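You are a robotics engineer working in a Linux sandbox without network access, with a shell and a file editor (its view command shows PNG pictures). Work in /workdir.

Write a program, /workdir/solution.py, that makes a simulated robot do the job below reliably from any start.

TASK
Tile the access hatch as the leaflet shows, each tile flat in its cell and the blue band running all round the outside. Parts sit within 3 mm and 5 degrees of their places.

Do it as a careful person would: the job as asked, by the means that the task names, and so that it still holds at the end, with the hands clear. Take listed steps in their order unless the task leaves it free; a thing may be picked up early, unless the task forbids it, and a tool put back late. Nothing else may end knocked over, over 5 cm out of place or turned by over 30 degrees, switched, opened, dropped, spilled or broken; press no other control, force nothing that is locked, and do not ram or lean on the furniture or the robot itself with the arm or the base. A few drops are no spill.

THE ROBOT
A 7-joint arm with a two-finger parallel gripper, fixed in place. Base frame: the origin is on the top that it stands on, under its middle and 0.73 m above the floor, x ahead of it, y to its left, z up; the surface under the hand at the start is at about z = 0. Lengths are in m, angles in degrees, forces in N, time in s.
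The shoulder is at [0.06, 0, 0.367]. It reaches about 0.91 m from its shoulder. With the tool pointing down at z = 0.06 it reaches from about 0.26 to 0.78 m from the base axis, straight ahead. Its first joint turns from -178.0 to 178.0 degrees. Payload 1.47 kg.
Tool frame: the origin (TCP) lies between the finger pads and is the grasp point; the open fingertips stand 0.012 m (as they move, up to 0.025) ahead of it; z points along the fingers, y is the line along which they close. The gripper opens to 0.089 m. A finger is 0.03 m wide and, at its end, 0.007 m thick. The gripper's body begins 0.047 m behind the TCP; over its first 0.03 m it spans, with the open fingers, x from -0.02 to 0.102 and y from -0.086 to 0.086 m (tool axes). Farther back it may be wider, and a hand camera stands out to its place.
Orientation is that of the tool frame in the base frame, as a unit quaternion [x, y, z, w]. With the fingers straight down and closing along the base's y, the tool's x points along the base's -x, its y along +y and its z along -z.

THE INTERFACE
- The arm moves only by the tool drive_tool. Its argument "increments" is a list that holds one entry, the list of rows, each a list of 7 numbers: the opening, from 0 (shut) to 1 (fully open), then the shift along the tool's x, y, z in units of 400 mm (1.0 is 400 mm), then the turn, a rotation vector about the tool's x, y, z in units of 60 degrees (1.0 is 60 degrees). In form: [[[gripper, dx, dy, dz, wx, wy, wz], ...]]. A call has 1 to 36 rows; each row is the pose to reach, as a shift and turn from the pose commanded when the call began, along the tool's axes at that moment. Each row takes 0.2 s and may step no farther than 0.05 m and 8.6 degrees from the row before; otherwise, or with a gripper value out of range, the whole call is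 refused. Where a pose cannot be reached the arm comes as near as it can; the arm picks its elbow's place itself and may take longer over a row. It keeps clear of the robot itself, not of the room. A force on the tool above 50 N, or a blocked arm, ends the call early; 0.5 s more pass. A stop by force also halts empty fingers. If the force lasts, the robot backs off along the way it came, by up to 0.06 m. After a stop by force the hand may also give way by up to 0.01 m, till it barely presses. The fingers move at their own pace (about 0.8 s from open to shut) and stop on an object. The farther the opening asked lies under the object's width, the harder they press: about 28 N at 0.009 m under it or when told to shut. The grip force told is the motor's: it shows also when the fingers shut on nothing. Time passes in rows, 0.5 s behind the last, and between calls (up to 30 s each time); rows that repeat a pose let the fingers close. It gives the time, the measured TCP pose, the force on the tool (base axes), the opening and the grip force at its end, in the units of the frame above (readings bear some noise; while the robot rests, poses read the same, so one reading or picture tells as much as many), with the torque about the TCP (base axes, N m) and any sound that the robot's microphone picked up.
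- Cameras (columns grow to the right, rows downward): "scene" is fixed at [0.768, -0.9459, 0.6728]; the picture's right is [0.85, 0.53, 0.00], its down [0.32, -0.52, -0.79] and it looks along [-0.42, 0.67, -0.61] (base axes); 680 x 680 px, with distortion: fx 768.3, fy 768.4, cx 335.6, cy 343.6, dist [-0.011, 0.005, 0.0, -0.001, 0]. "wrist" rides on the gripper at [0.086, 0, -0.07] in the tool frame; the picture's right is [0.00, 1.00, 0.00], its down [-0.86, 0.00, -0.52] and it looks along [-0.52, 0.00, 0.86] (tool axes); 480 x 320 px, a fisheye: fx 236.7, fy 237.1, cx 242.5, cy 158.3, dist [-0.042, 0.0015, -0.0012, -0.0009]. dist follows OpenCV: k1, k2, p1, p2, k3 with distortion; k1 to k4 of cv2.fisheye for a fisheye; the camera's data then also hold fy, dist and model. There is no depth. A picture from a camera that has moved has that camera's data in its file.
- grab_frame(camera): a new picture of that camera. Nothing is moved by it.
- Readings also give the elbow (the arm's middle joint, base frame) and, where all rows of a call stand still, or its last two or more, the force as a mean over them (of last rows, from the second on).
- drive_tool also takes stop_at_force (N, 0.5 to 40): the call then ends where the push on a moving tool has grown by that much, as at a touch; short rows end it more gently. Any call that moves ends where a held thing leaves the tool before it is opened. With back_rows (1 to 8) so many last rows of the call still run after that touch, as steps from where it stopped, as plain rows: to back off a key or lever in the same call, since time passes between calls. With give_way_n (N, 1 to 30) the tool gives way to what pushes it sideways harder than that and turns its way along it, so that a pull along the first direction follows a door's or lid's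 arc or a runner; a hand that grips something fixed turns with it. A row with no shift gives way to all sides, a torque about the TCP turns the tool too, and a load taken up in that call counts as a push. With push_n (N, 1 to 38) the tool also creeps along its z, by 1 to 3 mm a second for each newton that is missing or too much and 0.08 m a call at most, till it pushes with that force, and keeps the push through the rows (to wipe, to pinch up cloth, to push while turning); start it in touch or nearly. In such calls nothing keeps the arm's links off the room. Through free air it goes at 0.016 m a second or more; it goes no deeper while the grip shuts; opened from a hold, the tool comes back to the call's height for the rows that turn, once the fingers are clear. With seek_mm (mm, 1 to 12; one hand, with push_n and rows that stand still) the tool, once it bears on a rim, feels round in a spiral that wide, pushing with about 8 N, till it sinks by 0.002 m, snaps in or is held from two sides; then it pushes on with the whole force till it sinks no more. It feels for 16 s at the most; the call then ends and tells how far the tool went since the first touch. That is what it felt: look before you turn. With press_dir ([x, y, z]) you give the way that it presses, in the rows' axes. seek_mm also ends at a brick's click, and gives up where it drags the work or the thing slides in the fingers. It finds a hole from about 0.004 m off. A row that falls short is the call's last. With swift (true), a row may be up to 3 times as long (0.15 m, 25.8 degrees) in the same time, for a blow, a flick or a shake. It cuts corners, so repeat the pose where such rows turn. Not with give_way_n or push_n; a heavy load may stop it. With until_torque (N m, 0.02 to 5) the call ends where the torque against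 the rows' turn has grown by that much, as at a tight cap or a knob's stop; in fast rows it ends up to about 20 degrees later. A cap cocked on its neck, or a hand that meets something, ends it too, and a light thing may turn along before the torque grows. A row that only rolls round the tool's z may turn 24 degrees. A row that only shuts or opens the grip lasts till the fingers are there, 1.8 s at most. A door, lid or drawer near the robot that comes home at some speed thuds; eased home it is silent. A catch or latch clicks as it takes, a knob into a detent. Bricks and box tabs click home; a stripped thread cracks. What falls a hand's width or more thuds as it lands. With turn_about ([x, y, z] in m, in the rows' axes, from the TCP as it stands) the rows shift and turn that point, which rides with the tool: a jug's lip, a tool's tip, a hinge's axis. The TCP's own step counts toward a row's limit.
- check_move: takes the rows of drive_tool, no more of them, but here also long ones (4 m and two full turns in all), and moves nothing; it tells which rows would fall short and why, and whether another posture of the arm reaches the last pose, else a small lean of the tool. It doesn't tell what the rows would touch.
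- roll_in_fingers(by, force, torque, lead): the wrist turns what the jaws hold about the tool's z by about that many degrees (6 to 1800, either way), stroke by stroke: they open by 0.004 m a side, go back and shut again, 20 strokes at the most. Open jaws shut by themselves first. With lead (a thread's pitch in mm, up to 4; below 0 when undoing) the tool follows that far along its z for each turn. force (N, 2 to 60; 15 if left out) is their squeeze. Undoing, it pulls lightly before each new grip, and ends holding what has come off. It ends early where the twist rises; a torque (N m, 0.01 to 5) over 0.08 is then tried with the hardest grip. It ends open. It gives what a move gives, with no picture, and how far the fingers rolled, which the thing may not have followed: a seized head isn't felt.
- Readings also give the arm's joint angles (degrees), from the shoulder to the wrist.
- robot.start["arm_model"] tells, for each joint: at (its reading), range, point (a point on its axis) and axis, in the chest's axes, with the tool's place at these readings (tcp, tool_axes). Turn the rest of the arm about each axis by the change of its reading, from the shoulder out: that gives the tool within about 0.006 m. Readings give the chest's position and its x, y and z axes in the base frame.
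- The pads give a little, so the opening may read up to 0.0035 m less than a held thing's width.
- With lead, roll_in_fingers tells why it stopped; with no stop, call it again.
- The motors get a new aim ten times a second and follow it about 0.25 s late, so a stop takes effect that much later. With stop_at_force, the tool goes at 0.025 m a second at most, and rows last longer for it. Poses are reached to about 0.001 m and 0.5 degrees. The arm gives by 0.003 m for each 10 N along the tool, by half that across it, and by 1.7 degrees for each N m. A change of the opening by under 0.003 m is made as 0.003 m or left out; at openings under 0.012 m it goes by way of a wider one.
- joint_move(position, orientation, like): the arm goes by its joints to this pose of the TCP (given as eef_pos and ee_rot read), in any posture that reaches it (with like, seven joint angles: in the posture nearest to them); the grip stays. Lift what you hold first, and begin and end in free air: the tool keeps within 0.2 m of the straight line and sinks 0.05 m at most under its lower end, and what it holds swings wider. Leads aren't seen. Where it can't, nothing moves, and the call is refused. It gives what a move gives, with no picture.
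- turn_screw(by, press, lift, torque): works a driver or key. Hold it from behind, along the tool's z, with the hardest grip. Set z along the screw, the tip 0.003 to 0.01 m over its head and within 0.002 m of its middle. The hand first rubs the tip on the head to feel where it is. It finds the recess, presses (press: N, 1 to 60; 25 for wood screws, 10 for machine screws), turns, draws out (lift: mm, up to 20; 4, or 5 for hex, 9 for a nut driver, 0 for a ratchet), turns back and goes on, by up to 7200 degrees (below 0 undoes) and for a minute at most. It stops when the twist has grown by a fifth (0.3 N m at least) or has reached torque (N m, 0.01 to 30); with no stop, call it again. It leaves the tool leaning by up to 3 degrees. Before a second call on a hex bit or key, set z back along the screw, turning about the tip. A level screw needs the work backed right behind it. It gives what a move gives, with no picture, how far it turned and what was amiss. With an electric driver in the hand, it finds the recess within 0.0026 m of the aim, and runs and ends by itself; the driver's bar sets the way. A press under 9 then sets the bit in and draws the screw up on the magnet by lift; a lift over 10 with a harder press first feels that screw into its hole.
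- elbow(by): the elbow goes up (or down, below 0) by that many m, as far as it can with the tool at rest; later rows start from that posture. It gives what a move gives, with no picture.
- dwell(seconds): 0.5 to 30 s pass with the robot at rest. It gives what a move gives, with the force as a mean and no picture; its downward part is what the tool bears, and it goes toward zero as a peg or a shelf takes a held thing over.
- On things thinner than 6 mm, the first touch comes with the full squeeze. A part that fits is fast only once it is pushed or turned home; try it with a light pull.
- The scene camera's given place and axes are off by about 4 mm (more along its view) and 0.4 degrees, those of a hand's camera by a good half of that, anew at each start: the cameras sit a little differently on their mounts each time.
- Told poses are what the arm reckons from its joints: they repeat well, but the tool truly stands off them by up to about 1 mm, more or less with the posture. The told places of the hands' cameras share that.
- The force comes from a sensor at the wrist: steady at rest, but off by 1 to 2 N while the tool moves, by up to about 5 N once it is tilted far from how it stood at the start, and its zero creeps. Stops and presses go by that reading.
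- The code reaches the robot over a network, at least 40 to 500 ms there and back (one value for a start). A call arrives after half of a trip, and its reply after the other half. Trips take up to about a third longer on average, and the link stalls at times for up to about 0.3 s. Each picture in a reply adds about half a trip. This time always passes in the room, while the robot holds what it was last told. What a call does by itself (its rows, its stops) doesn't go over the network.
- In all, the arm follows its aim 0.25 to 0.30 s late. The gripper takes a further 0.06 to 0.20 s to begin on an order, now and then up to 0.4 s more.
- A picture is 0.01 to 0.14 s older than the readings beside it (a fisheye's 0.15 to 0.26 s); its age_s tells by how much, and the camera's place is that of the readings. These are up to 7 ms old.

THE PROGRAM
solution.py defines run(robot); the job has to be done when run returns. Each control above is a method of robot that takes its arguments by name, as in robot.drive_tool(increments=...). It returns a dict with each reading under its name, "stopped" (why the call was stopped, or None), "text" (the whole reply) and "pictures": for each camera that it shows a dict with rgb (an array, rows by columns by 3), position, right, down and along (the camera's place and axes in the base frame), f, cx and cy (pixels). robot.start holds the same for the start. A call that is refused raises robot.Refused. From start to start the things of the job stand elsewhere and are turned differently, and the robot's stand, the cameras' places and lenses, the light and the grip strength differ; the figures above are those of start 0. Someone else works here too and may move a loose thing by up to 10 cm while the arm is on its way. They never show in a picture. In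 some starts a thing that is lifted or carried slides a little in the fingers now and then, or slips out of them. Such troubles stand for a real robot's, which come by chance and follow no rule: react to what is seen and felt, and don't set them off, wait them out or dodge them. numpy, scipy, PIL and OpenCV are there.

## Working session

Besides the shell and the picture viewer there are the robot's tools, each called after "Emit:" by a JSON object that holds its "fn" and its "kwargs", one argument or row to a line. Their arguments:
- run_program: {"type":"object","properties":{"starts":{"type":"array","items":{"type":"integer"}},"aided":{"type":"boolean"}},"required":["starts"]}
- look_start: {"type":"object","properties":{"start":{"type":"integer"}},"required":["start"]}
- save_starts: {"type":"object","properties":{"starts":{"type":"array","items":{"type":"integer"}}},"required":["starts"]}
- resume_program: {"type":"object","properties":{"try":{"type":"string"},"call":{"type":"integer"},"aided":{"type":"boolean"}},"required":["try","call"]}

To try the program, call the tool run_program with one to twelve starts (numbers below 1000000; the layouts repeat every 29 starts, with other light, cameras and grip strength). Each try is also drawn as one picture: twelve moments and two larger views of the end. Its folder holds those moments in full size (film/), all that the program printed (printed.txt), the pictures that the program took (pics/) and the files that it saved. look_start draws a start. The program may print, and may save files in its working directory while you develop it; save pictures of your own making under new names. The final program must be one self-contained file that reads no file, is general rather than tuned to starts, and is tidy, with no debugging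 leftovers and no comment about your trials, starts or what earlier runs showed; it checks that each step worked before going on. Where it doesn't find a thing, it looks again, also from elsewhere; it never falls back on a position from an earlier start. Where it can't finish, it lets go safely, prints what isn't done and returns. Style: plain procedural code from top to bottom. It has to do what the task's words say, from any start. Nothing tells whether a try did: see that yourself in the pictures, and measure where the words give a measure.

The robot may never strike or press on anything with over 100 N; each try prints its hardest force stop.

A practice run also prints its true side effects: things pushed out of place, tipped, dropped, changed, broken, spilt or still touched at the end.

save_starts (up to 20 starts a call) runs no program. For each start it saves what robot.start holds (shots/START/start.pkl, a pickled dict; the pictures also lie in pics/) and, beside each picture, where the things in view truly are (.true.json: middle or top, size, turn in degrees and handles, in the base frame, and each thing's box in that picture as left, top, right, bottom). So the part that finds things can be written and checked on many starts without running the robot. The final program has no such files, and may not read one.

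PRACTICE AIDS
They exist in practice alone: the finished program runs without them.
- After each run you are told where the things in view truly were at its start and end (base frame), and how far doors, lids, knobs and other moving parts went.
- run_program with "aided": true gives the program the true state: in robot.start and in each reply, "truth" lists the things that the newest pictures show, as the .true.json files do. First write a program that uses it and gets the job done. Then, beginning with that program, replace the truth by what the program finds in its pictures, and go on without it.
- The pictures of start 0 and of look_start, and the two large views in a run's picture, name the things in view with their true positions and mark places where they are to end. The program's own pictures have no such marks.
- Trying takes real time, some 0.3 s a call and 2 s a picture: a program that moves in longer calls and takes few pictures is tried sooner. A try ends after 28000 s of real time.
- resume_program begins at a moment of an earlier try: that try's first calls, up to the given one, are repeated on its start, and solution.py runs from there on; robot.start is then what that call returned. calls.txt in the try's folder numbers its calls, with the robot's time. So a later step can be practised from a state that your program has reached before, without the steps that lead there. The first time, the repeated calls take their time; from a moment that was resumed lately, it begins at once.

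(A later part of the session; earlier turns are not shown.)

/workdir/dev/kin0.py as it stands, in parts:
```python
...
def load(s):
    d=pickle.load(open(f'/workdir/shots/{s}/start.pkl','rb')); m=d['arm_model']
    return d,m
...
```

Emit:
{"fn": "run_program", "kwargs": {
  "starts": [0,1,3],
  "aided": true
}}

```text
start 0: the program ran to its end; ended at 25 s after 69 calls; force stops 0; side effects: none; picture: runs/006_start0/film.png
truly, at the start (base frame, m): corner tile middle [0.354, -0.021, 0.023], turned -135.0 degrees; corner tile middle [0.286, -0.272, 0.023], turned 46.0 degrees; corner tile middle [0.537, -0.445, 0.023], turned -137.0 degrees; corner tile middle [0.598, -0.506, 0.023], turned 47.0 degrees; border tile middle [0.293, -0.081, 0.023], turned -45.0 degrees; border tile middle [0.658, -0.325, 0.023], turned 137.0 degrees; border tile middle [0.293, 0.039, 0.023], turned -132.0 degrees; border tile middle [0.718, -0.385, 0.023], turned 133.0 degrees; border tile middle [0.233, -0.021, 0.023], turned 45.0 degrees; border tile middle [0.346, -0.332, 0.023], turned 134.0 degrees; border tile middle [0.173, -0.081, 0.023], turned -137.0 degrees; border tile middle [0.658, -0.445, 0.023], turned 137.0 degrees; flower tile middle [0.598, -0.385, 0.023], turned -137.0 degrees; flower tile middle [0.233, -0.141, 0.023], turned -135.0 degrees; star tile middle [0.407, -0.392, 0.023], turned 132.0 degrees; tile hatch job board middle [0.414, -0.265, 0.009], turned -45.0 degrees
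truly, at the end (base frame, m): corner tile middle [0.354, -0.021, 0.023], turned -135.0 degrees; corner tile middle [0.286, -0.272, 0.023], turned 46.0 degrees; corner tile middle [0.537, -0.445, 0.023], turned -137.0 degrees; corner tile middle [0.598, -0.506, 0.023], turned 47.0 degrees; border tile middle [0.293, -0.081, 0.023], turned -45.0 degrees; border tile middle [0.658, -0.325, 0.023], turned 137.0 degrees; border tile middle [0.293, 0.039, 0.023], turned -132.0 degrees; border tile middle [0.718, -0.385, 0.023], turned 133.0 degrees; border tile middle [0.233, -0.021, 0.023], turned 45.0 degrees; border tile middle [0.346, -0.332, 0.023], turned 134.0 degrees; border tile middle [0.173, -0.081, 0.023], turned -137.0 degrees; border tile middle [0.658, -0.445, 0.023], turned 137.0 degrees; flower tile middle [0.598, -0.385, 0.023], turned -137.0 degrees; flower tile middle [0.233, -0.141, 0.023], turned -135.0 degrees; star tile middle [0.407, -0.392, 0.023], turned 132.0 degrees; tile hatch job board middle [0.414, -0.265, 0.009], turned -45.0 degrees
 90 0 [-39.  12.   0. 175.  -0.  -7. -84.] 0.0 every row is in reach
[0.233, -0.141] 90 -15 [-39.  13.   0. 165. -74.  16. -11.] 0.0 every row is in reach
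[0.233, -0.141] 90 15 [ -38.   13.    0.  165.   86.   15. -169.] 0.0 every row is in reach
move [ 0.2791 -0.1871  0.3   ] -> [0.2794, -0.1872, 0.3005] [0.924, 0.383, 0.002, 0.002] [0.0, -0.2, 0.0] 0.0659 0.0 None [-40.5, -35.8, 0.0, 153.1, 0.1, 62.4, -85.6] 17.6
jmove [ 0.2791 -0.1871  0.3   ] [-40. -36.   0. 153.   0.  63.  95.] -> [0.2795, -0.1874, 0.3] [-0.382, 0.924, 0.0, -0.001] [-42.0, -35.5, 1.5, 153.0, 0.8, 62.5, 93.8] None 21.9
move [ 0.2791 -0.1871  0.15  ] -> [0.2788, -0.1869, 0.1498] [-0.383, 0.924, 0.001, -0.002] [-0.2, -0.1, -0.1] 0.0659 0.0 None [-42.3, -13.1, 2.0, 165.4, 0.8, 27.9, 94.0] 23.3
[0.173, -0.081] -90 0 [-36.  13.   0. 189.  -0. -22.  99.] 0.0 would fall short: row 1, 2 (row 1: joint 4 at its end (1 is at the shoulder); short by 0.032 m and 0.0 degrees; no clear posture reaches the last pose from here; it does with the tool turned by [0.0, 30.0, 0.0] degrees about the base axes)
[0.173, -0.081] -90 -15 [-36.   8.   0. 175. 110.  16. -11.] 0.0 would fall short: row 1, 2 (row 1: joint 4 at its end (1 is at the shoulder); short by 0.028 m and 2.0 degrees; no clear posture reaches the last pose from here)
[0.173, -0.081] -90 15 [-37.   8.   0. 175. -94.  15. 192.] 0.0 would fall short: row 1, 2 (row 1: the arm would meet the robot's body; short by 0.02 m and 2.0 degrees; no clear posture reaches the last pose from here; it does with the tool turned by [0.0, 15.0, -3.0] degrees about the base axes)
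[0.233, -0.021] -90 0 [ -7.  11.   0. 183.  -0. -14. 128.] 0.0 every row is in reach
[0.233, -0.021] -90 -15 [ -6.  10.   0. 170. 130.  15.  -1.] 0.0001 would fall short: row 2 (row 2: the arm would meet the robot's body; short by 0.012 m and 0.0 degrees; no clear posture reaches the last pose from here; it does with the tool turned by [-15.0, 0.0, -3.0] degrees about the base axes)
[0.233, -0.021] -90 15 [ -8.  10.   0. 171. -55.  15. 182.] 0.0 every row is in reach
[0.233, -0.141] -90 0 [-39.  12.   0. 175.  -0.  -7.  96.] 0.0 every row is in reach
[0.233, -0.141] -90 -15 [-38.  13.   0. 165.  86.  15.  11.] 0.0 every row is in reach
[0.233, -0.141] -90 15 [-39.  13.   0. 165. -74.  16. 169.] 0.0 every row is in reach
move [ 0.2791 -0.1871  0.3   ] -> [0.2789, -0.187, 0.3005] [-0.383, 0.924, -0.003, 0.0] [0.2, -0.3, 0.1] 0.0659 0.0 None [-40.8, -35.8, 0.4, 153.1, 0.1, 62.4, 94.4] 25.2

start 1: the program ran to its end; ended at 37 s after 69 calls; force stops 0; side effects: none; picture: runs/006_start1/film.png
truly, at the start (base frame, m): corner tile middle [0.354, -0.092, 0.023], turned -135.0 degrees; corner tile middle [0.286, -0.343, 0.023], turned 46.0 degrees; corner tile middle [0.537, -0.516, 0.023], turned -137.0 degrees; corner tile middle [0.597, -0.576, 0.023], turned 47.0 degrees; border tile middle [0.293, -0.152, 0.023], turned -45.0 degrees; border tile middle [0.658, -0.396, 0.023], turned 137.0 degrees; border tile middle [0.293, -0.032, 0.023], turned -132.0 degrees; border tile middle [0.718, -0.456, 0.023], turned 133.0 degrees; border tile middle [0.233, -0.092, 0.023], turned 45.0 degrees; border tile middle [0.346, -0.403, 0.023], turned 134.0 degrees; border tile middle [0.173, -0.152, 0.023], turned -137.0 degrees; border tile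 middle [0.657, -0.516, 0.023], turned 137.0 degrees; flower tile middle [0.597, -0.456, 0.023], turned -137.0 degrees; flower tile middle [0.233, -0.212, 0.023], turned -135.0 degrees; star tile middle [0.406, -0.463, 0.023], turned 132.0 degrees; tile hatch job board middle [0.414, -0.336, 0.009], turned -45.0 degrees
truly, at the end (base frame, m): corner tile middle [0.354, -0.092, 0.023], turned -135.0 degrees; corner tile middle [0.286, -0.343, 0.023], turned 46.0 degrees; corner tile middle [0.537, -0.516, 0.023], turned -137.0 degrees; corner tile middle [0.597, -0.576, 0.023], turned 47.0 degrees; border tile middle [0.293, -0.152, 0.023], turned -45.0 degrees; border tile middle [0.658, -0.396, 0.023], turned 137.0 degrees; border tile middle [0.293, -0.032, 0.023], turned -132.0 degrees; border tile middle [0.718, -0.456, 0.023], turned 133.0 degrees; border tile middle [0.233, -0.092, 0.023], turned 45.0 degrees; border tile middle [0.346, -0.403, 0.023], turned 134.0 degrees; border tile middle [0.173, -0.152, 0.023], turned -137.0 degrees; border tile middle [0.657, -0.516, 0.023], turned 137.0 degrees; flower tile middle [0.597, -0.456, 0.023], turned -137.0 degrees; flower tile middle [0.233, -0.212, 0.023], turned -135.0 degrees; star tile middle [0.406, -0.463, 0.023], turned 132.0 degrees; tile hatch job board middle [0.414, -0.336, 0.009], turned -45.0 degrees
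very row is in reach
[0.233, -0.092] 90 -15 [-29.  11.   0. 168. -70.  15.  -4.] 0.0 every row is in reach
[0.233, -0.092] 90 15 [ -27.   11.    0.  168.  104.   15. -176.] 0.0 every row is in reach
[0.293, -0.032] 90 0 [ -8.  13.   0. 173.   0.  -6. -53.] 0.0001 every row is in reach
[0.293, -0.032] 90 -15 [ -6.  14.   0. 162. -41.  18. -11.] 0.0 every row is in reach
[0.293, -0.032] 90 15 [  -5.   14.    0.  162.  117.   13. -166.] 0.0 every row is in reach
move [ 0.2791 -0.2581  0.3   ] -> [0.2787, -0.2581, 0.2994] [0.924, 0.384, 0.001, 0.002] [-0.2, -0.1, -0.4] 0.066 0.1 None [-47.1, -24.2, -2.4, 145.1, -1.2, 58.9, -93.8] 26.9
jmove [ 0.2791 -0.2581  0.3   ] [-50. -24.   0. 145.  -0.  59.  85.] -> [0.2789, -0.2586, 0.2999] [-0.381, 0.925, -0.001, 0.001] [-50.0, -24.0, 0.2, 144.9, 0.2, 59.1, 85.3] None 31.4
move [ 0.2791 -0.2581  0.15  ] -> [0.2791, -0.2581, 0.1502] [-0.382, 0.924, 0.001, 0.0] [0.4, 0.0, 0.0] 0.066 0.0 None [-49.4, -3.7, -0.2, 155.6, 0.1, 28.1, 85.3] 32.9
[0.173, -0.152] -90 0 [-53.  11.   0. 181.  -0. -12.  82.] 0.0 would fall short: row 1, 2 (row 1: the arm would meet the robot's body; short by 0.009 m and 0.0 degrees; no clear posture reaches the last pose from here; it does with the tool turned by [0.0, 30.0, 0.0] degrees about the base axes)
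[0.173, -0.152] -90 -15 [-52.  11.   0. 169.  81.  15.   2.] 0.0 would fall short: row 1, 2 (row 1: the arm would meet the robot's body; short by 0.013 m and 1.0 degrees; no clear posture reaches the last pose from here)
[0.173, -0.152] -90 15 [-55.  11.   0. 169. -97.  15. 178.] 0.0 would fall short: row 1, 2 (row 1: the arm would meet the robot's body; short by 0.004 m and 0.0 degrees; no clear posture reaches the last pose from here; it does with the tool turned by [0.0, 15.0, -3.0] degrees about the base axes)
[0.233, -0.092] -90 0 [-28.  11.   0. 180.   0. -11. 107.] 0.0 every row is in reach
[0.233, -0.092] -90 -15 [-26.  11.   0. 168. 104.  15.   4.] 0.0 every row is in reach
[0.233, -0.092] -90 15 [-29.  11.   0. 168. -70.  15. 176.] 0.0 every row is in reach
[0.293, -0.032] -90 0 [ -8.  13.   0. 173.   0.  -6. 127.] 0.0001 every row is in reach
[0.293, -0.032] -90 -15 [ -5.  14.   0. 162. 117.  13.  14.] 0.0 every row is in reach
[0.293, -0.032] -90 15 [ -6.  14.   0. 162. -41.  18. 169.] 0.0 every row is in reach
move [ 0.2791 -0.2581  0.3   ] -> [0.2791, -0.2582, 0.3003] [-0.382, 0.924, -0.002, 0.002] [0.4, -0.1, 0.1] 0.066 0.0 None [-49.0, -24.2, -0.7, 145.1, -0.2, 58.9, 85.6] 36.5

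start 3: the program ran to its end; ended at 43 s after 69 calls; force stops 0; side effects: none; picture: runs/006_start3/film.png
truly, at the start (base frame, m): corner tile middle [0.165, 0.435, 0.023], turned -90.0 degrees; corner tile middle [0.295, 0.21, 0.023], turned 91.0 degrees; corner tile middle [0.595, 0.265, 0.023], turned -92.0 degrees; corner tile middle [0.68, 0.265, 0.023], turned 92.0 degrees; border tile middle [0.165, 0.35, 0.023], turned 0.0 degrees; border tile middle [0.595, 0.435, 0.023], turned -178.0 degrees; border tile middle [0.08, 0.435, 0.023], turned -87.0 degrees; border tile middle [0.68, 0.435, 0.023], turned 178.0 degrees; border tile middle [0.08, 0.35, 0.023], turned 90.0 degrees; border tile middle [0.38, 0.21, 0.023], turned 179.0 degrees; border tile middle [0.08, 0.265, 0.023], turned -92.0 degrees; border tile middle [0.68, 0.35, 0.023], turned -178.0 degrees; flower tile middle [0.595, 0.35, 0.023], turned -92.0 degrees; flower tile middle [0.165, 0.265, 0.023], turned -90.0 degrees; star tile middle [0.465, 0.21, 0.023], turned 178.0 degrees; hatch panel middle [0.38, 0.37, 0.019], turned 0.0 degrees
truly, at the end (base frame, m): corner tile middle [0.165, 0.435, 0.023], turned -90.0 degrees; corner tile middle [0.295, 0.21, 0.023], turned 91.0 degrees; corner tile middle [0.595, 0.265, 0.023], turned -92.0 degrees; corner tile middle [0.68, 0.265, 0.023], turned 92.0 degrees; border tile middle [0.165, 0.35, 0.023], turned 0.0 degrees; border tile middle [0.595, 0.435, 0.023], turned -178.0 degrees; border tile middle [0.08, 0.435, 0.023], turned -87.0 degrees; border tile middle [0.68, 0.435, 0.023], turned 178.0 degrees; border tile middle [0.08, 0.35, 0.023], turned 90.0 degrees; border tile middle [0.38, 0.21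, 0.023], turned 179.0 degrees; border tile middle [0.08, 0.265, 0.023], turned -92.0 degrees; border tile middle [0.68, 0.35, 0.023], turned -178.0 degrees; flower tile middle [0.595, 0.35, 0.023], turned -92.0 degrees; flower tile middle [0.165, 0.265, 0.023], turned -90.0 degrees; star tile middle [0.465, 0.21, 0.023], turned 178.0 degrees; tile hatch job board middle [0.38, 0.305, 0.009], turned 0.0 degrees
, -0.002, 0.0] [0.3, -0.1, -0.1] 0.066 0.2 None [55.2, -7.8, 2.3, 160.1, 0.6, 27.9, -32.9] 27.6
[0.08, 0.265] 90 0 [ 86.  14.   0. 168.   0.  -2.  -4.] 0.0 every row is in reach
[0.08, 0.265] 90 -15 [ 86.  17.   0. 155.  -3.  23.  -1.] 0.0 every row is in reach
[0.08, 0.265] 90 15 [ 83.  24.   0. 176.  -3. -35.  -4.] 0.0 every row is in reach
[0.165, 0.265] 90 0 [ 68.  16.   0. 164.  -0.   0. -22.] 0.0 every row is in reach
[0.165, 0.265] 90 -15 [ 70.  19.   0. 151. -12.  24.  -8.] 0.0 every row is in reach
[0.165, 0.265] 90 15 [  74.   19.    0.  152.  142.    7. -158.] 0.0001 every row is in reach
[0.295, 0.21] 90 0 [ 42.  18.   0. 158.  -0.   4. -48.] 0.0001 every row is in reach
[0.295, 0.21] 90 -15 [ 45.  21.   0. 148. -26.  25. -20.] 0.0 every row is in reach
[0.295, 0.21] 90 15 [  46.   19.    0.  152.  101.   10. -144.] 0.0 every row is in reach
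move [0.23  0.265 0.3  ] -> [0.2296, 0.265, 0.2997] [0.708, 0.706, 0.0, 0.0] [0.1, -0.1, -0.7] 0.066 0.1 None [54.7, -29.3, 2.5, 148.9, 1.4, 60.4, -33.7] 31.9
jmove [0.23  0.265 0.3  ] [ 57. -29.   0. 149.   0.  60. 147.] -> [0.2302, 0.2646, 0.2994] [0.708, -0.706, 0.001, -0.001] [56.2, -29.3, 1.0, 149.0, 0.5, 60.3, 146.6] None 36.5
move [0.23  0.265 0.15 ] -> [0.2303, 0.265, 0.15] [0.708, -0.706, 0.001, 0.001] [0.6, 0.2, -0.3] 0.066 0.1 None [53.8, -7.9, 3.7, 160.3, 1.0, 27.7, 146.3] 38.1
[0.08, 0.265] -90 0 [ 86.  14.   0. 168.   0.  -2. 176.] 0.0 every row is in reach
[0.08, 0.265] -90 -15 [ 83.  24.   0. 176.  -3. -35. 176.] 0.0 would fall short: row 2 (row 2: the arm would meet the robot's body; short by 0.021 m and 0.0 degrees; no clear posture reaches the last pose from here; it does with the tool turned by [-15.0, 0.0, 0.0] degrees about the base axes)
[0.08, 0.265] -90 15 [ 86.  17.   0. 155.  -3.  23. 179.] 0.0 every row is in reach
[0.165, 0.265] -90 0 [ 68.  16.   0. 164.  -0.   0. 158.] 0.0 every row is in reach
[0.165, 0.265] -90 -15 [ 74.  19.   0. 152. 142.   7.  22.] 0.0001 every row is in reach
[0.165, 0.265] -90 15 [ 70.  19.   0. 151. -12.  24. 172.] 0.0 every row is in reach
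[0.295, 0.21] -90 0 [ 42.  18.   0. 158.  -0.   4. 132.] 0.0001 every row is in reach
[0.295, 0.21] -90 -15 [ 46.  19.   0. 152. 101.  10.  36.] 0.0 every row is in reach
[0.295, 0.21] -90 15 [ 45.  21.   0. 148. -26.  25. 160.] 0.0 every row is in reach
move [0.23  0.265 0.3  ] -> [0.2297, 0.2644, 0.2999] [0.708, -0.706, 0.0, -0.001] [0.2, -0.1, -0.3] 0.066 0.0 None [55.0, -29.5, 2.2, 149.0, 1.2, 60.3, 146.1] 42.5
```

```bash
cd /workdir; for s in 0 1 3; do echo == $s; grep -vE "^j?move" runs/006_start$s/printed.txt | sed 's/ (1 is at the shoulder)//; s/no clear posture reaches the last pose from here/NCP/; s/would fall short/WFS/; s/ degrees about the base axes//; s/every row is in reach/ok/; s/it does with the tool turned by/turn/' | head -$([ $s = 0 ] && echo 47 || echo 41) | cut -c1-190; done; python3 -c "
import pickle,json,numpy as np,cv2
ims=[pickle.load(open(f'runs/006_start{s}/n0.pkl','rb'))['pictures']['wrist']['rgb'] for s in (0,1,3)]
ims2=[cv2.resize(pickle.load(open(f'runs/006_start{s}/n0s.pkl','rb'))['pictures']['scene']['rgb'][:400,:480],None,fx=1,fy=1) for s in (0,1,3)]
cv2.imwrite('pics/w1.png',np.vstack([np.hstack(ims),np.hstack(ims2)])[...,::-1])
"
```

```text
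== 0
plate [0.11, 0.19, 0.09] WFS: row 1, 2 (row 1: joint 2, 4 at its end; short by 0.255 m and 55.0 degrees; NCP)
plate [0.11, 0.2, 0.11] WFS: row 1, 2 (row 1: joint 2, 4 at its end; short by 0.262 m and 55.0 degrees; NCP)
plate [0.11, 0.2, 0.13] WFS: row 1, 2 (row 1: joint 2, 4 at its end; short by 0.262 m and 55.0 degrees; another posture of the arm reaches the last pose)
plate [0.2, 0.15, 0.04] ok
plate [0.17, 0.15, 0.04] WFS: row 2 (row 2: the arm would meet the robot's body; short by 0.085 m and 0.0 degrees; NCP; turn [0.0, 30.0, 0.0])
[0.173, -0.081] 0 0 [-36.  13.   0. 189.  -0. -22.   9.] 0.0 WFS: row 1, 2 (row 1: joint 4 at its end; short by 0.032 m and 0.0 degrees; NCP; turn [0.0, 30.0, 0.0])
[0.173, -0.081] 0 -8 [-42.   7.   0. 184. -10.  -2.  13.] 0.0 WFS: row 1, 2 (row 1: the arm would meet the robot's body; short by 0.008 m and 0.0 degrees; NCP; turn [0.0, 15.0, 1.0])
[0.173, -0.081] 0 -16 [-34.   7.   0. 177.  15.  12.  -4.] 0.0001 WFS: row 1, 2 (row 1: the arm would meet the robot's body; short by 0.005 m and 1.0 degrees; NCP; turn [-10.0, 10.0, 4.0])
[0.173, -0.081] 0 -24 [-38.  11.   0. 170.   8.  23.  -0.] 0.0 ok
[0.173, -0.081] 0 -32 [-39.  16.   0. 163.   6.  33.   0.] 0.0 ok
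[0.233, -0.021] 0 0 [ -7.  11.   0. 183.  -0. -14.  38.] 0.0 ok
[0.233, -0.021] 0 -8 [  7.  10.   0. 172.  68.   7. -17.] 0.0 ok
[0.233, -0.021] 0 -16 [ -7.  10.   0. 171.  39.  16.  -1.] 0.0 ok
[0.233, -0.021] 0 -24 [-14.  13.   0. 165.  29.  26.   2.] 0.0 ok
[0.233, -0.021] 0 -32 [-19.  18.   0. 158.  23.  35.   3.] 0.0 ok
[0.233, -0.141] 0 0 [-39.  12.   0. 175.  -0.  -7.   6.] 0.0 ok
[0.233, -0.141] 0 -8 [-38.  11.   0. 169.   7.   8.  -0.] 0.0 ok
[0.233, -0.141] 0 -16 [-40.  14.   0. 162.   4.  20.   1.] 0.0001 ok
[0.233, -0.141] 0 -24 [-40.  18.   0. 154.   4.  32.   1.] 0.0 ok
[0.233, -0.141] 0 -32 [-41.  23.   0. 147.   3.  42.   1.] 0.0 ok
[0.598, -0.506] 0 0 [-43.  82.   0.  32.  -0.  66.   2.] 0.0165 WFS: row 1, 2 (row 1: the arm is stretched; short by 0.017 m and 0.0 degrees; NCP; turn [0.0, -30.0, 0.0])
[0.598, -0.506] 0 10 [-43.  71.   0.  55.  -0.  44.   2.] 0.0001 ok
[0.598, -0.506] 0 20 [-43.  64.   0.  74.  -2.  23.   3.] 0.0 ok
[0.598, -0.506] 0 25 [-43.  62.   0.  80.  -3.  13.   5.] 0.0 ok
[0.598, -0.506] 0 30 [-44.  62.   0.  84.  -8.   4.   9.] 0.0 ok
[0.598, -0.506] 0 35 [-48.  63.   0.  84. -42.  -2.  40.] 0.0 ok
[0.658, -0.445] 0 0 [-37.  82.   0.  31.  -0.  66.   8.] 0.0226 WFS: row 1, 2 (row 1: the arm is stretched; short by 0.022 m and 0.0 degrees; NCP; turn [0.0, -30.0, 0.0])
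[0.658, -0.445] 0 10 [-36.  73.   0.  50.  -2.  47.  10.] 0.0 ok
[0.658, -0.445] 0 20 [-36.  65.   0.  70.  -7.  25.  15.] 0.0 ok
[0.658, -0.445] 0 25 [-37.  64.   0.  77. -13.  16.  20.] 0.0 ok
[0.658, -0.445] 0 30 [-38.  63.   0.  80. -27.   8.  33.] 0.0 ok
[0.658, -0.445] 0 35 [-41.  64.   0.  80. -55.   3.  59.] 0.0 ok
[0.718, -0.385] 0 0 [-30.  82.   0.  30.  -0.  66.  15.] 0.0377 WFS: row 1, 2 (row 1: the arm is stretched; short by 0.041 m and 0.0 degrees; NCP; turn [-21.0, -21.0, 0.0])
[0.718, -0.385] 0 10 [-30.  86.   0.  27.  -3.  58.  17.] 0.0001 ok
[0.718, -0.385] 0 20 [-29.  70.   0.  61. -11.  30.  24.] 0.0 ok
[0.718, -0.385] 0 25 [-30.  67.   0.  68. -18.  21.  31.] 0.0 ok
[0.718, -0.385] 0 30 [-31.  66.   0.  73. -31.  14.  43.] 0.0 ok
[0.718, -0.385] 0 35 [-32.  66.   0.  74. -53.   9.  63.] 0.0001 ok
[0.173, -0.081] 90 0 [-36.  13.   0. 189.  -0. -22. -81.] 0.0 WFS: row 1, 2 (row 1: joint 4 at its end; short by 0.032 m and 0.0 degrees; NCP; turn [0.0, 30.0, 0.0])
[0.173, -0.081] 90 -15 [-37.   8.   0. 175. -93.  15.  11.] 0.0 WFS: row 1, 2 (row 1: the arm would meet the robot's body; short by 0.02 m and 2.0 degrees; NCP; turn [10.0, 10.0, -4.0])
[0.173, -0.081] 90 15 [ -36.    8.    0.  175.  110.   16. -191.] 0.0 WFS: row 1, 2 (row 1: joint 4 at its end; short by 0.028 m and 2.0 degrees; NCP)
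[0.233, -0.021] 90 0 [ -7.  11.   0. 183.  -0. -14. -52.] 0.0 ok
[0.233, -0.021] 90 -15 [ -8.  10.   0. 171. -55.  15.   2.] 0.0 ok
[0.233, -0.021] 90 15 [  -6.   10.    0.  170.  130.   15. -181.] 0.0001 ok
[0.233, -0.141] 90 0 [-39.  12.   0. 175.  -0.  -7. -84.] 0.0 ok
[0.233, -0.141] 90 -15 [-39.  13.   0. 165. -74.  16. -11.] 0.0 ok
[0.233, -0.141] 90 15 [ -38.   13.    0.  165.   86.   15. -169.] 0.0 ok
== 1
plate [0.11, 0.19, 0.09] WFS: row 1, 2 (row 1: joint 2, 4 at its end; short by 0.27 m and 50.0 degrees; NCP)
plate [0.11, 0.2, 0.11] WFS: row 1, 2 (row 1: joint 2, 4 at its end; short by 0.278 m and 51.0 degrees; NCP)
plate [0.11, 0.2, 0.13] WFS: row 1, 2 (row 1: joint 2, 4 at its end; short by 0.278 m and 51.0 degrees; another posture of the arm reaches the last pose)
plate [0.2, 0.15, 0.04] ok
plate [0.17, 0.15, 0.04] WFS: row 1, 2 (row 1: joint 2, 4 at its end; short by 0.155 m and 33.0 degrees; NCP; turn [0.0, 30.0, 0.0])
[0.173, -0.152] 0 0 [-53.  11.   0. 181.  -0. -12.  -8.] 0.0 ok
[0.173, -0.152] 0 -8 [-60.   9.   0. 174. -26.   5.  11.] 0.0001 ok
[0.173, -0.152] 0 -16 [-53.  11.   0. 168.  -8.  17.  -0.] 0.0 ok
[0.173, -0.152] 0 -24 [-52.  15.   0. 161.  -6.  28.  -1.] 0.0001 ok
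[0.173, -0.152] 0 -32 [-51.  20.   0. 153.  -5.  39.  -1.] 0.0 ok
[0.233, -0.092] 0 0 [-28.  11.   0. 180.   0. -11.  17.] 0.0 ok
[0.233, -0.092] 0 -8 [-20.  10.   0. 172.  34.   6.  -9.] 0.0 ok
[0.233, -0.092] 0 -16 [-29.  11.   0. 167.  15.  18.   2.] 0.0 ok
[0.233, -0.092] 0 -24 [-32.  15.   0. 160.  11.  29.   2.] 0.0 ok
[0.233, -0.092] 0 -32 [-33.  21.   0. 152.  10.  39.   2.] 0.0 ok
[0.293, -0.032] 0 0 [ -8.  13.   0. 173.   0.  -6.  37.] 0.0001 ok
[0.293, -0.032] 0 -8 [ -3.  13.   0. 166.  36.   9.   6.] 0.0 ok
[0.293, -0.032] 0 -16 [-10.  14.   0. 161.  27.  20.   8.] 0.0 ok
[0.293, -0.032] 0 -24 [-15.  18.   0. 154.  23.  31.   8.] 0.0 ok
[0.293, -0.032] 0 -32 [-18.  23.   0. 147.  21.  41.   7.] 0.0 ok
[0.597, -0.576] 0 0 [-47.  83.   0.  29.  -0.  66.  -2.] 0.0601 WFS: row 1, 2 (row 1: the arm is stretched; short by 0.072 m and 0.0 degrees; NCP)
[0.597, -0.576] 0 10 [-47.  83.   0.  32.   0.  54.  -2.] 0.0215 WFS: row 1, 2 (row 1: the arm is stretched; short by 0.027 m and 1.0 degrees; NCP; turn [-21.0, -21.0, 0.0])
[0.597, -0.576] 0 20 [-47.  77.   0.  47.   1.  36.  -3.] 0.0 ok
[0.597, -0.576] 0 25 [-47.  73.   0.  58.   2.  24.  -4.] 0.0 ok
[0.597, -0.576] 0 30 [-47.  71.   0.  65.   4.  14.  -6.] 0.0001 ok
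[0.597, -0.576] 0 35 [-46.  70.   0.  70.  10.   5. -11.] 0.0 ok
[0.657, -0.516] 0 0 [-41.  83.   0.  29.  -0.  66.   4.] 0.0615 WFS: row 1, 2 (row 1: the arm is stretched; short by 0.069 m and 0.0 degrees; NCP)
[0.657, -0.516] 0 10 [-41.  83.   0.  32.  -1.  54.   5.] 0.0231 WFS: row 1, 2 (row 1: the arm is stretched; short by 0.027 m and 1.0 degrees; NCP; turn [-21.0, -21.0, 0.0])
[0.657, -0.516] 0 20 [-41.  78.   0.  46.  -3.  36.   6.] 0.0 ok
[0.657, -0.516] 0 25 [-41.  74.   0.  57.  -4.  25.   8.] 0.0 ok
[0.657, -0.516] 0 30 [-41.  71.   0.  64.  -8.  15.  11.] 0.0 ok
[0.657, -0.516] 0 35 [-42.  71.   0.  69. -18.   6.  20.] 0.0 ok
[0.718, -0.456] 0 0 [-35.  83.   0.  29.  -0.  66.  10.] 0.0716 WFS: row 1, 2 (row 1: the arm is stretched; short by 0.082 m and 0.0 degrees; NCP)
[0.718, -0.456] 0 10 [-34.  83.   0.  32.  -2.  54.  12.] 0.0341 WFS: row 1, 2 (row 1: the arm is stretched; short by 0.043 m and 2.0 degrees; NCP)
[0.718, -0.456] 0 20 [-34.  89.   0.  26.  -5.  46.  14.] 0.0001 ok
[0.718, -0.456] 0 25 [-34.  78.   0.  48.  -9.  30.  18.] 0.0 ok
[0.718, -0.456] 0 30 [-34.  75.   0.  57. -16.  19.  25.] 0.0 ok
[0.718, -0.456] 0 35 [-35.  74.   0.  62. -29.  11.  36.] 0.0 ok
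[0.173, -0.152] 90 0 [-53.  11.   0. 181.  -0. -12. -98.] 0.0 WFS: row 1, 2 (row 1: the arm would meet the robot's body; short by 0.009 m and 0.0 degrees; NCP; turn [0.0, 30.0, 0.0])
[0.173, -0.152] 90 -15 [-55.  11.   0. 169. -97.  15.  -2.] 0.0 WFS: row 1, 2 (row 1: the arm would meet the robot's body; short by 0.004 m and 0.0 degrees; NCP; turn [10.0, 10.0, -4.0])
[0.173, -0.152] 90 15 [ -52.   11.    0.  169.   81.   15. -178.] 0.0 WFS: row 1, 2 (row 1: the arm would meet the robot's body; short by 0.013 m and 1.0 degrees; NCP)
== 3
plate [0.11, 0.19, 0.09] WFS: row 2 (row 2: the arm would meet the robot's body; short by 0.035 m and 0.0 degrees; NCP)
plate [0.11, 0.2, 0.11] WFS: row 2 (row 2: the arm would meet the robot's body; short by 0.014 m and 0.0 degrees; NCP)
plate [0.11, 0.2, 0.13] ok
plate [0.2, 0.15, 0.04] ok
plate [0.17, 0.15, 0.04] WFS: row 2 (row 2: the arm would meet the robot's body; short by 0.085 m and 0.0 degrees; NCP; turn [0.0, 30.0, 0.0])
[0.08, 0.265] 0 0 [ 86.  14.   0. 168.   0.  -2.  86.] 0.0 WFS: row 1, 2 (row 1: the arm would meet the robot's body; short by 0.01 m and 0.0 degrees; NCP; turn [-21.0, -21.0, 0.0])
[0.08, 0.265] 0 -8 [ 92.  15.   0. 161.  65.   9.  28.] 0.0 WFS: row 1, 2 (row 1: the arm would meet the robot's body; short by 0.013 m and 1.0 degrees; NCP; turn [-21.0, -21.0, 3.0])
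[0.08, 0.265] 0 -16 [ 84.  15.   0. 159.  65.  18.  20.] 0.0 WFS: row 1, 2 (row 1: the arm would meet the robot's body; short by 0.016 m and 2.0 degrees; NCP; turn [-20.0, -21.0, 6.0])
[0.08, 0.265] 0 -24 [ 76.  17.   0. 156.  63.  26.  15.] 0.0 WFS: row 1, 2 (row 1: the arm would meet the robot's body; short by 0.022 m and 3.0 degrees; NCP; turn [-19.0, -21.0, 9.0])
[0.08, 0.265] 0 -32 [ 68.  21.   0. 153.  59.  35.  11.] 0.0 WFS: row 1, 2 (row 1: the arm would meet the robot's body; short by 0.028 m and 6.0 degrees; NCP; turn [-18.0, -21.0, 11.0])
[0.165, 0.265] 0 0 [ 68.  16.   0. 164.  -0.   0.  68.] 0.0 ok
[0.165, 0.265] 0 -8 [ 72.  16.   0. 158.  44.  11.  28.] 0.0001 ok
[0.165, 0.265] 0 -16 [ 65.  17.   0. 155.  45.  21.  21.] 0.0 ok
[0.165, 0.265] 0 -24 [ 59.  20.   0. 150.  44.  30.  17.] 0.0 ok
[0.165, 0.265] 0 -32 [ 53.  24.   0. 145.  42.  39.  14.] 0.0 ok
[0.295, 0.21] 0 0 [ 42.  18.   0. 158.  -0.   4.  42.] 0.0001 ok
[0.295, 0.21] 0 -8 [ 42.  19.   0. 153.  20.  16.  22.] 0.0001 ok
[0.295, 0.21] 0 -16 [ 38.  21.   0. 146.  22.  27.  17.] 0.0 ok
[0.295, 0.21] 0 -24 [ 35.  25.   0. 140.  22.  38.  14.] 0.0 ok
[0.295, 0.21] 0 -32 [ 32.  30.   0. 132.  22.  48.  12.] 0.0 ok
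[0.595, 0.435] 0 0 [39. 67.  0. 59.  0. 54. 39.] 0.0 ok
[0.595, 0.435] 0 10 [ 41.  60.   0.  74. -11.  38.  49.] 0.0 ok
[0.595, 0.435] 0 20 [ 41.  57.   0.  83. -30.  27.  66.] 0.0 ok
[0.595, 0.435] 0 25 [ 41.  56.   0.  86. -43.  24.  79.] 0.0 ok
[0.595, 0.435] 0 30 [ 42.  56.   0.  87. -57.  23.  92.] 0.0 ok
[0.595, 0.435] 0 35 [ 42.  56.   0.  88. -70.  24. 105.] 0.0001 ok
[0.68, 0.35] 0 0 [29. 76.  0. 42.  0. 62. 29.] 0.0001 ok
[0.68, 0.35] 0 10 [31. 65.  0. 66. -8. 41. 36.] 0.0 ok
[0.68, 0.35] 0 20 [ 31.  60.   0.  79. -24.  26.  51.] 0.0001 ok
[0.68, 0.35] 0 25 [ 31.  59.   0.  82. -37.  21.  64.] 0.0 ok
[0.68, 0.35] 0 30 [ 30.  59.   0.  84. -54.  18.  79.] 0.0 ok
[0.68, 0.35] 0 35 [ 30.  59.   0.  84. -71.  18.  96.] 0.0 ok
[0.68, 0.435] 0 0 [35. 82.  0. 31.  0. 66. 35.] 0.0334 WFS: row 1, 2 (row 1: the arm is stretched; short by 0.036 m and 0.0 degrees; NCP; turn [21.0, -21.0, 0.0])
[0.68, 0.435] 0 10 [37. 88.  0. 23. -7. 61. 40.] 0.0012 ok
[0.68, 0.435] 0 20 [ 38.  71.   0.  56. -20.  38.  52.] 0.0001 ok
[0.68, 0.435] 0 25 [ 38.  69.   0.  63. -30.  32.  61.] 0.0 ok
[0.68, 0.435] 0 30 [ 38.  68.   0.  67. -42.  27.  72.] 0.0 ok
[0.68, 0.435] 0 35 [ 38.  67.   0.  69. -55.  25.  85.] 0.0 ok
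[0.08, 0.265] 90 0 [ 86.  14.   0. 168.   0.  -2.  -4.] 0.0 ok
[0.08, 0.265] 90 -15 [ 86.  17.   0. 155.  -3.  23.  -1.] 0.0 ok
[0.08, 0.265] 90 15 [ 83.  24.   0. 176.  -3. -35.  -4.] 0.0 ok
```

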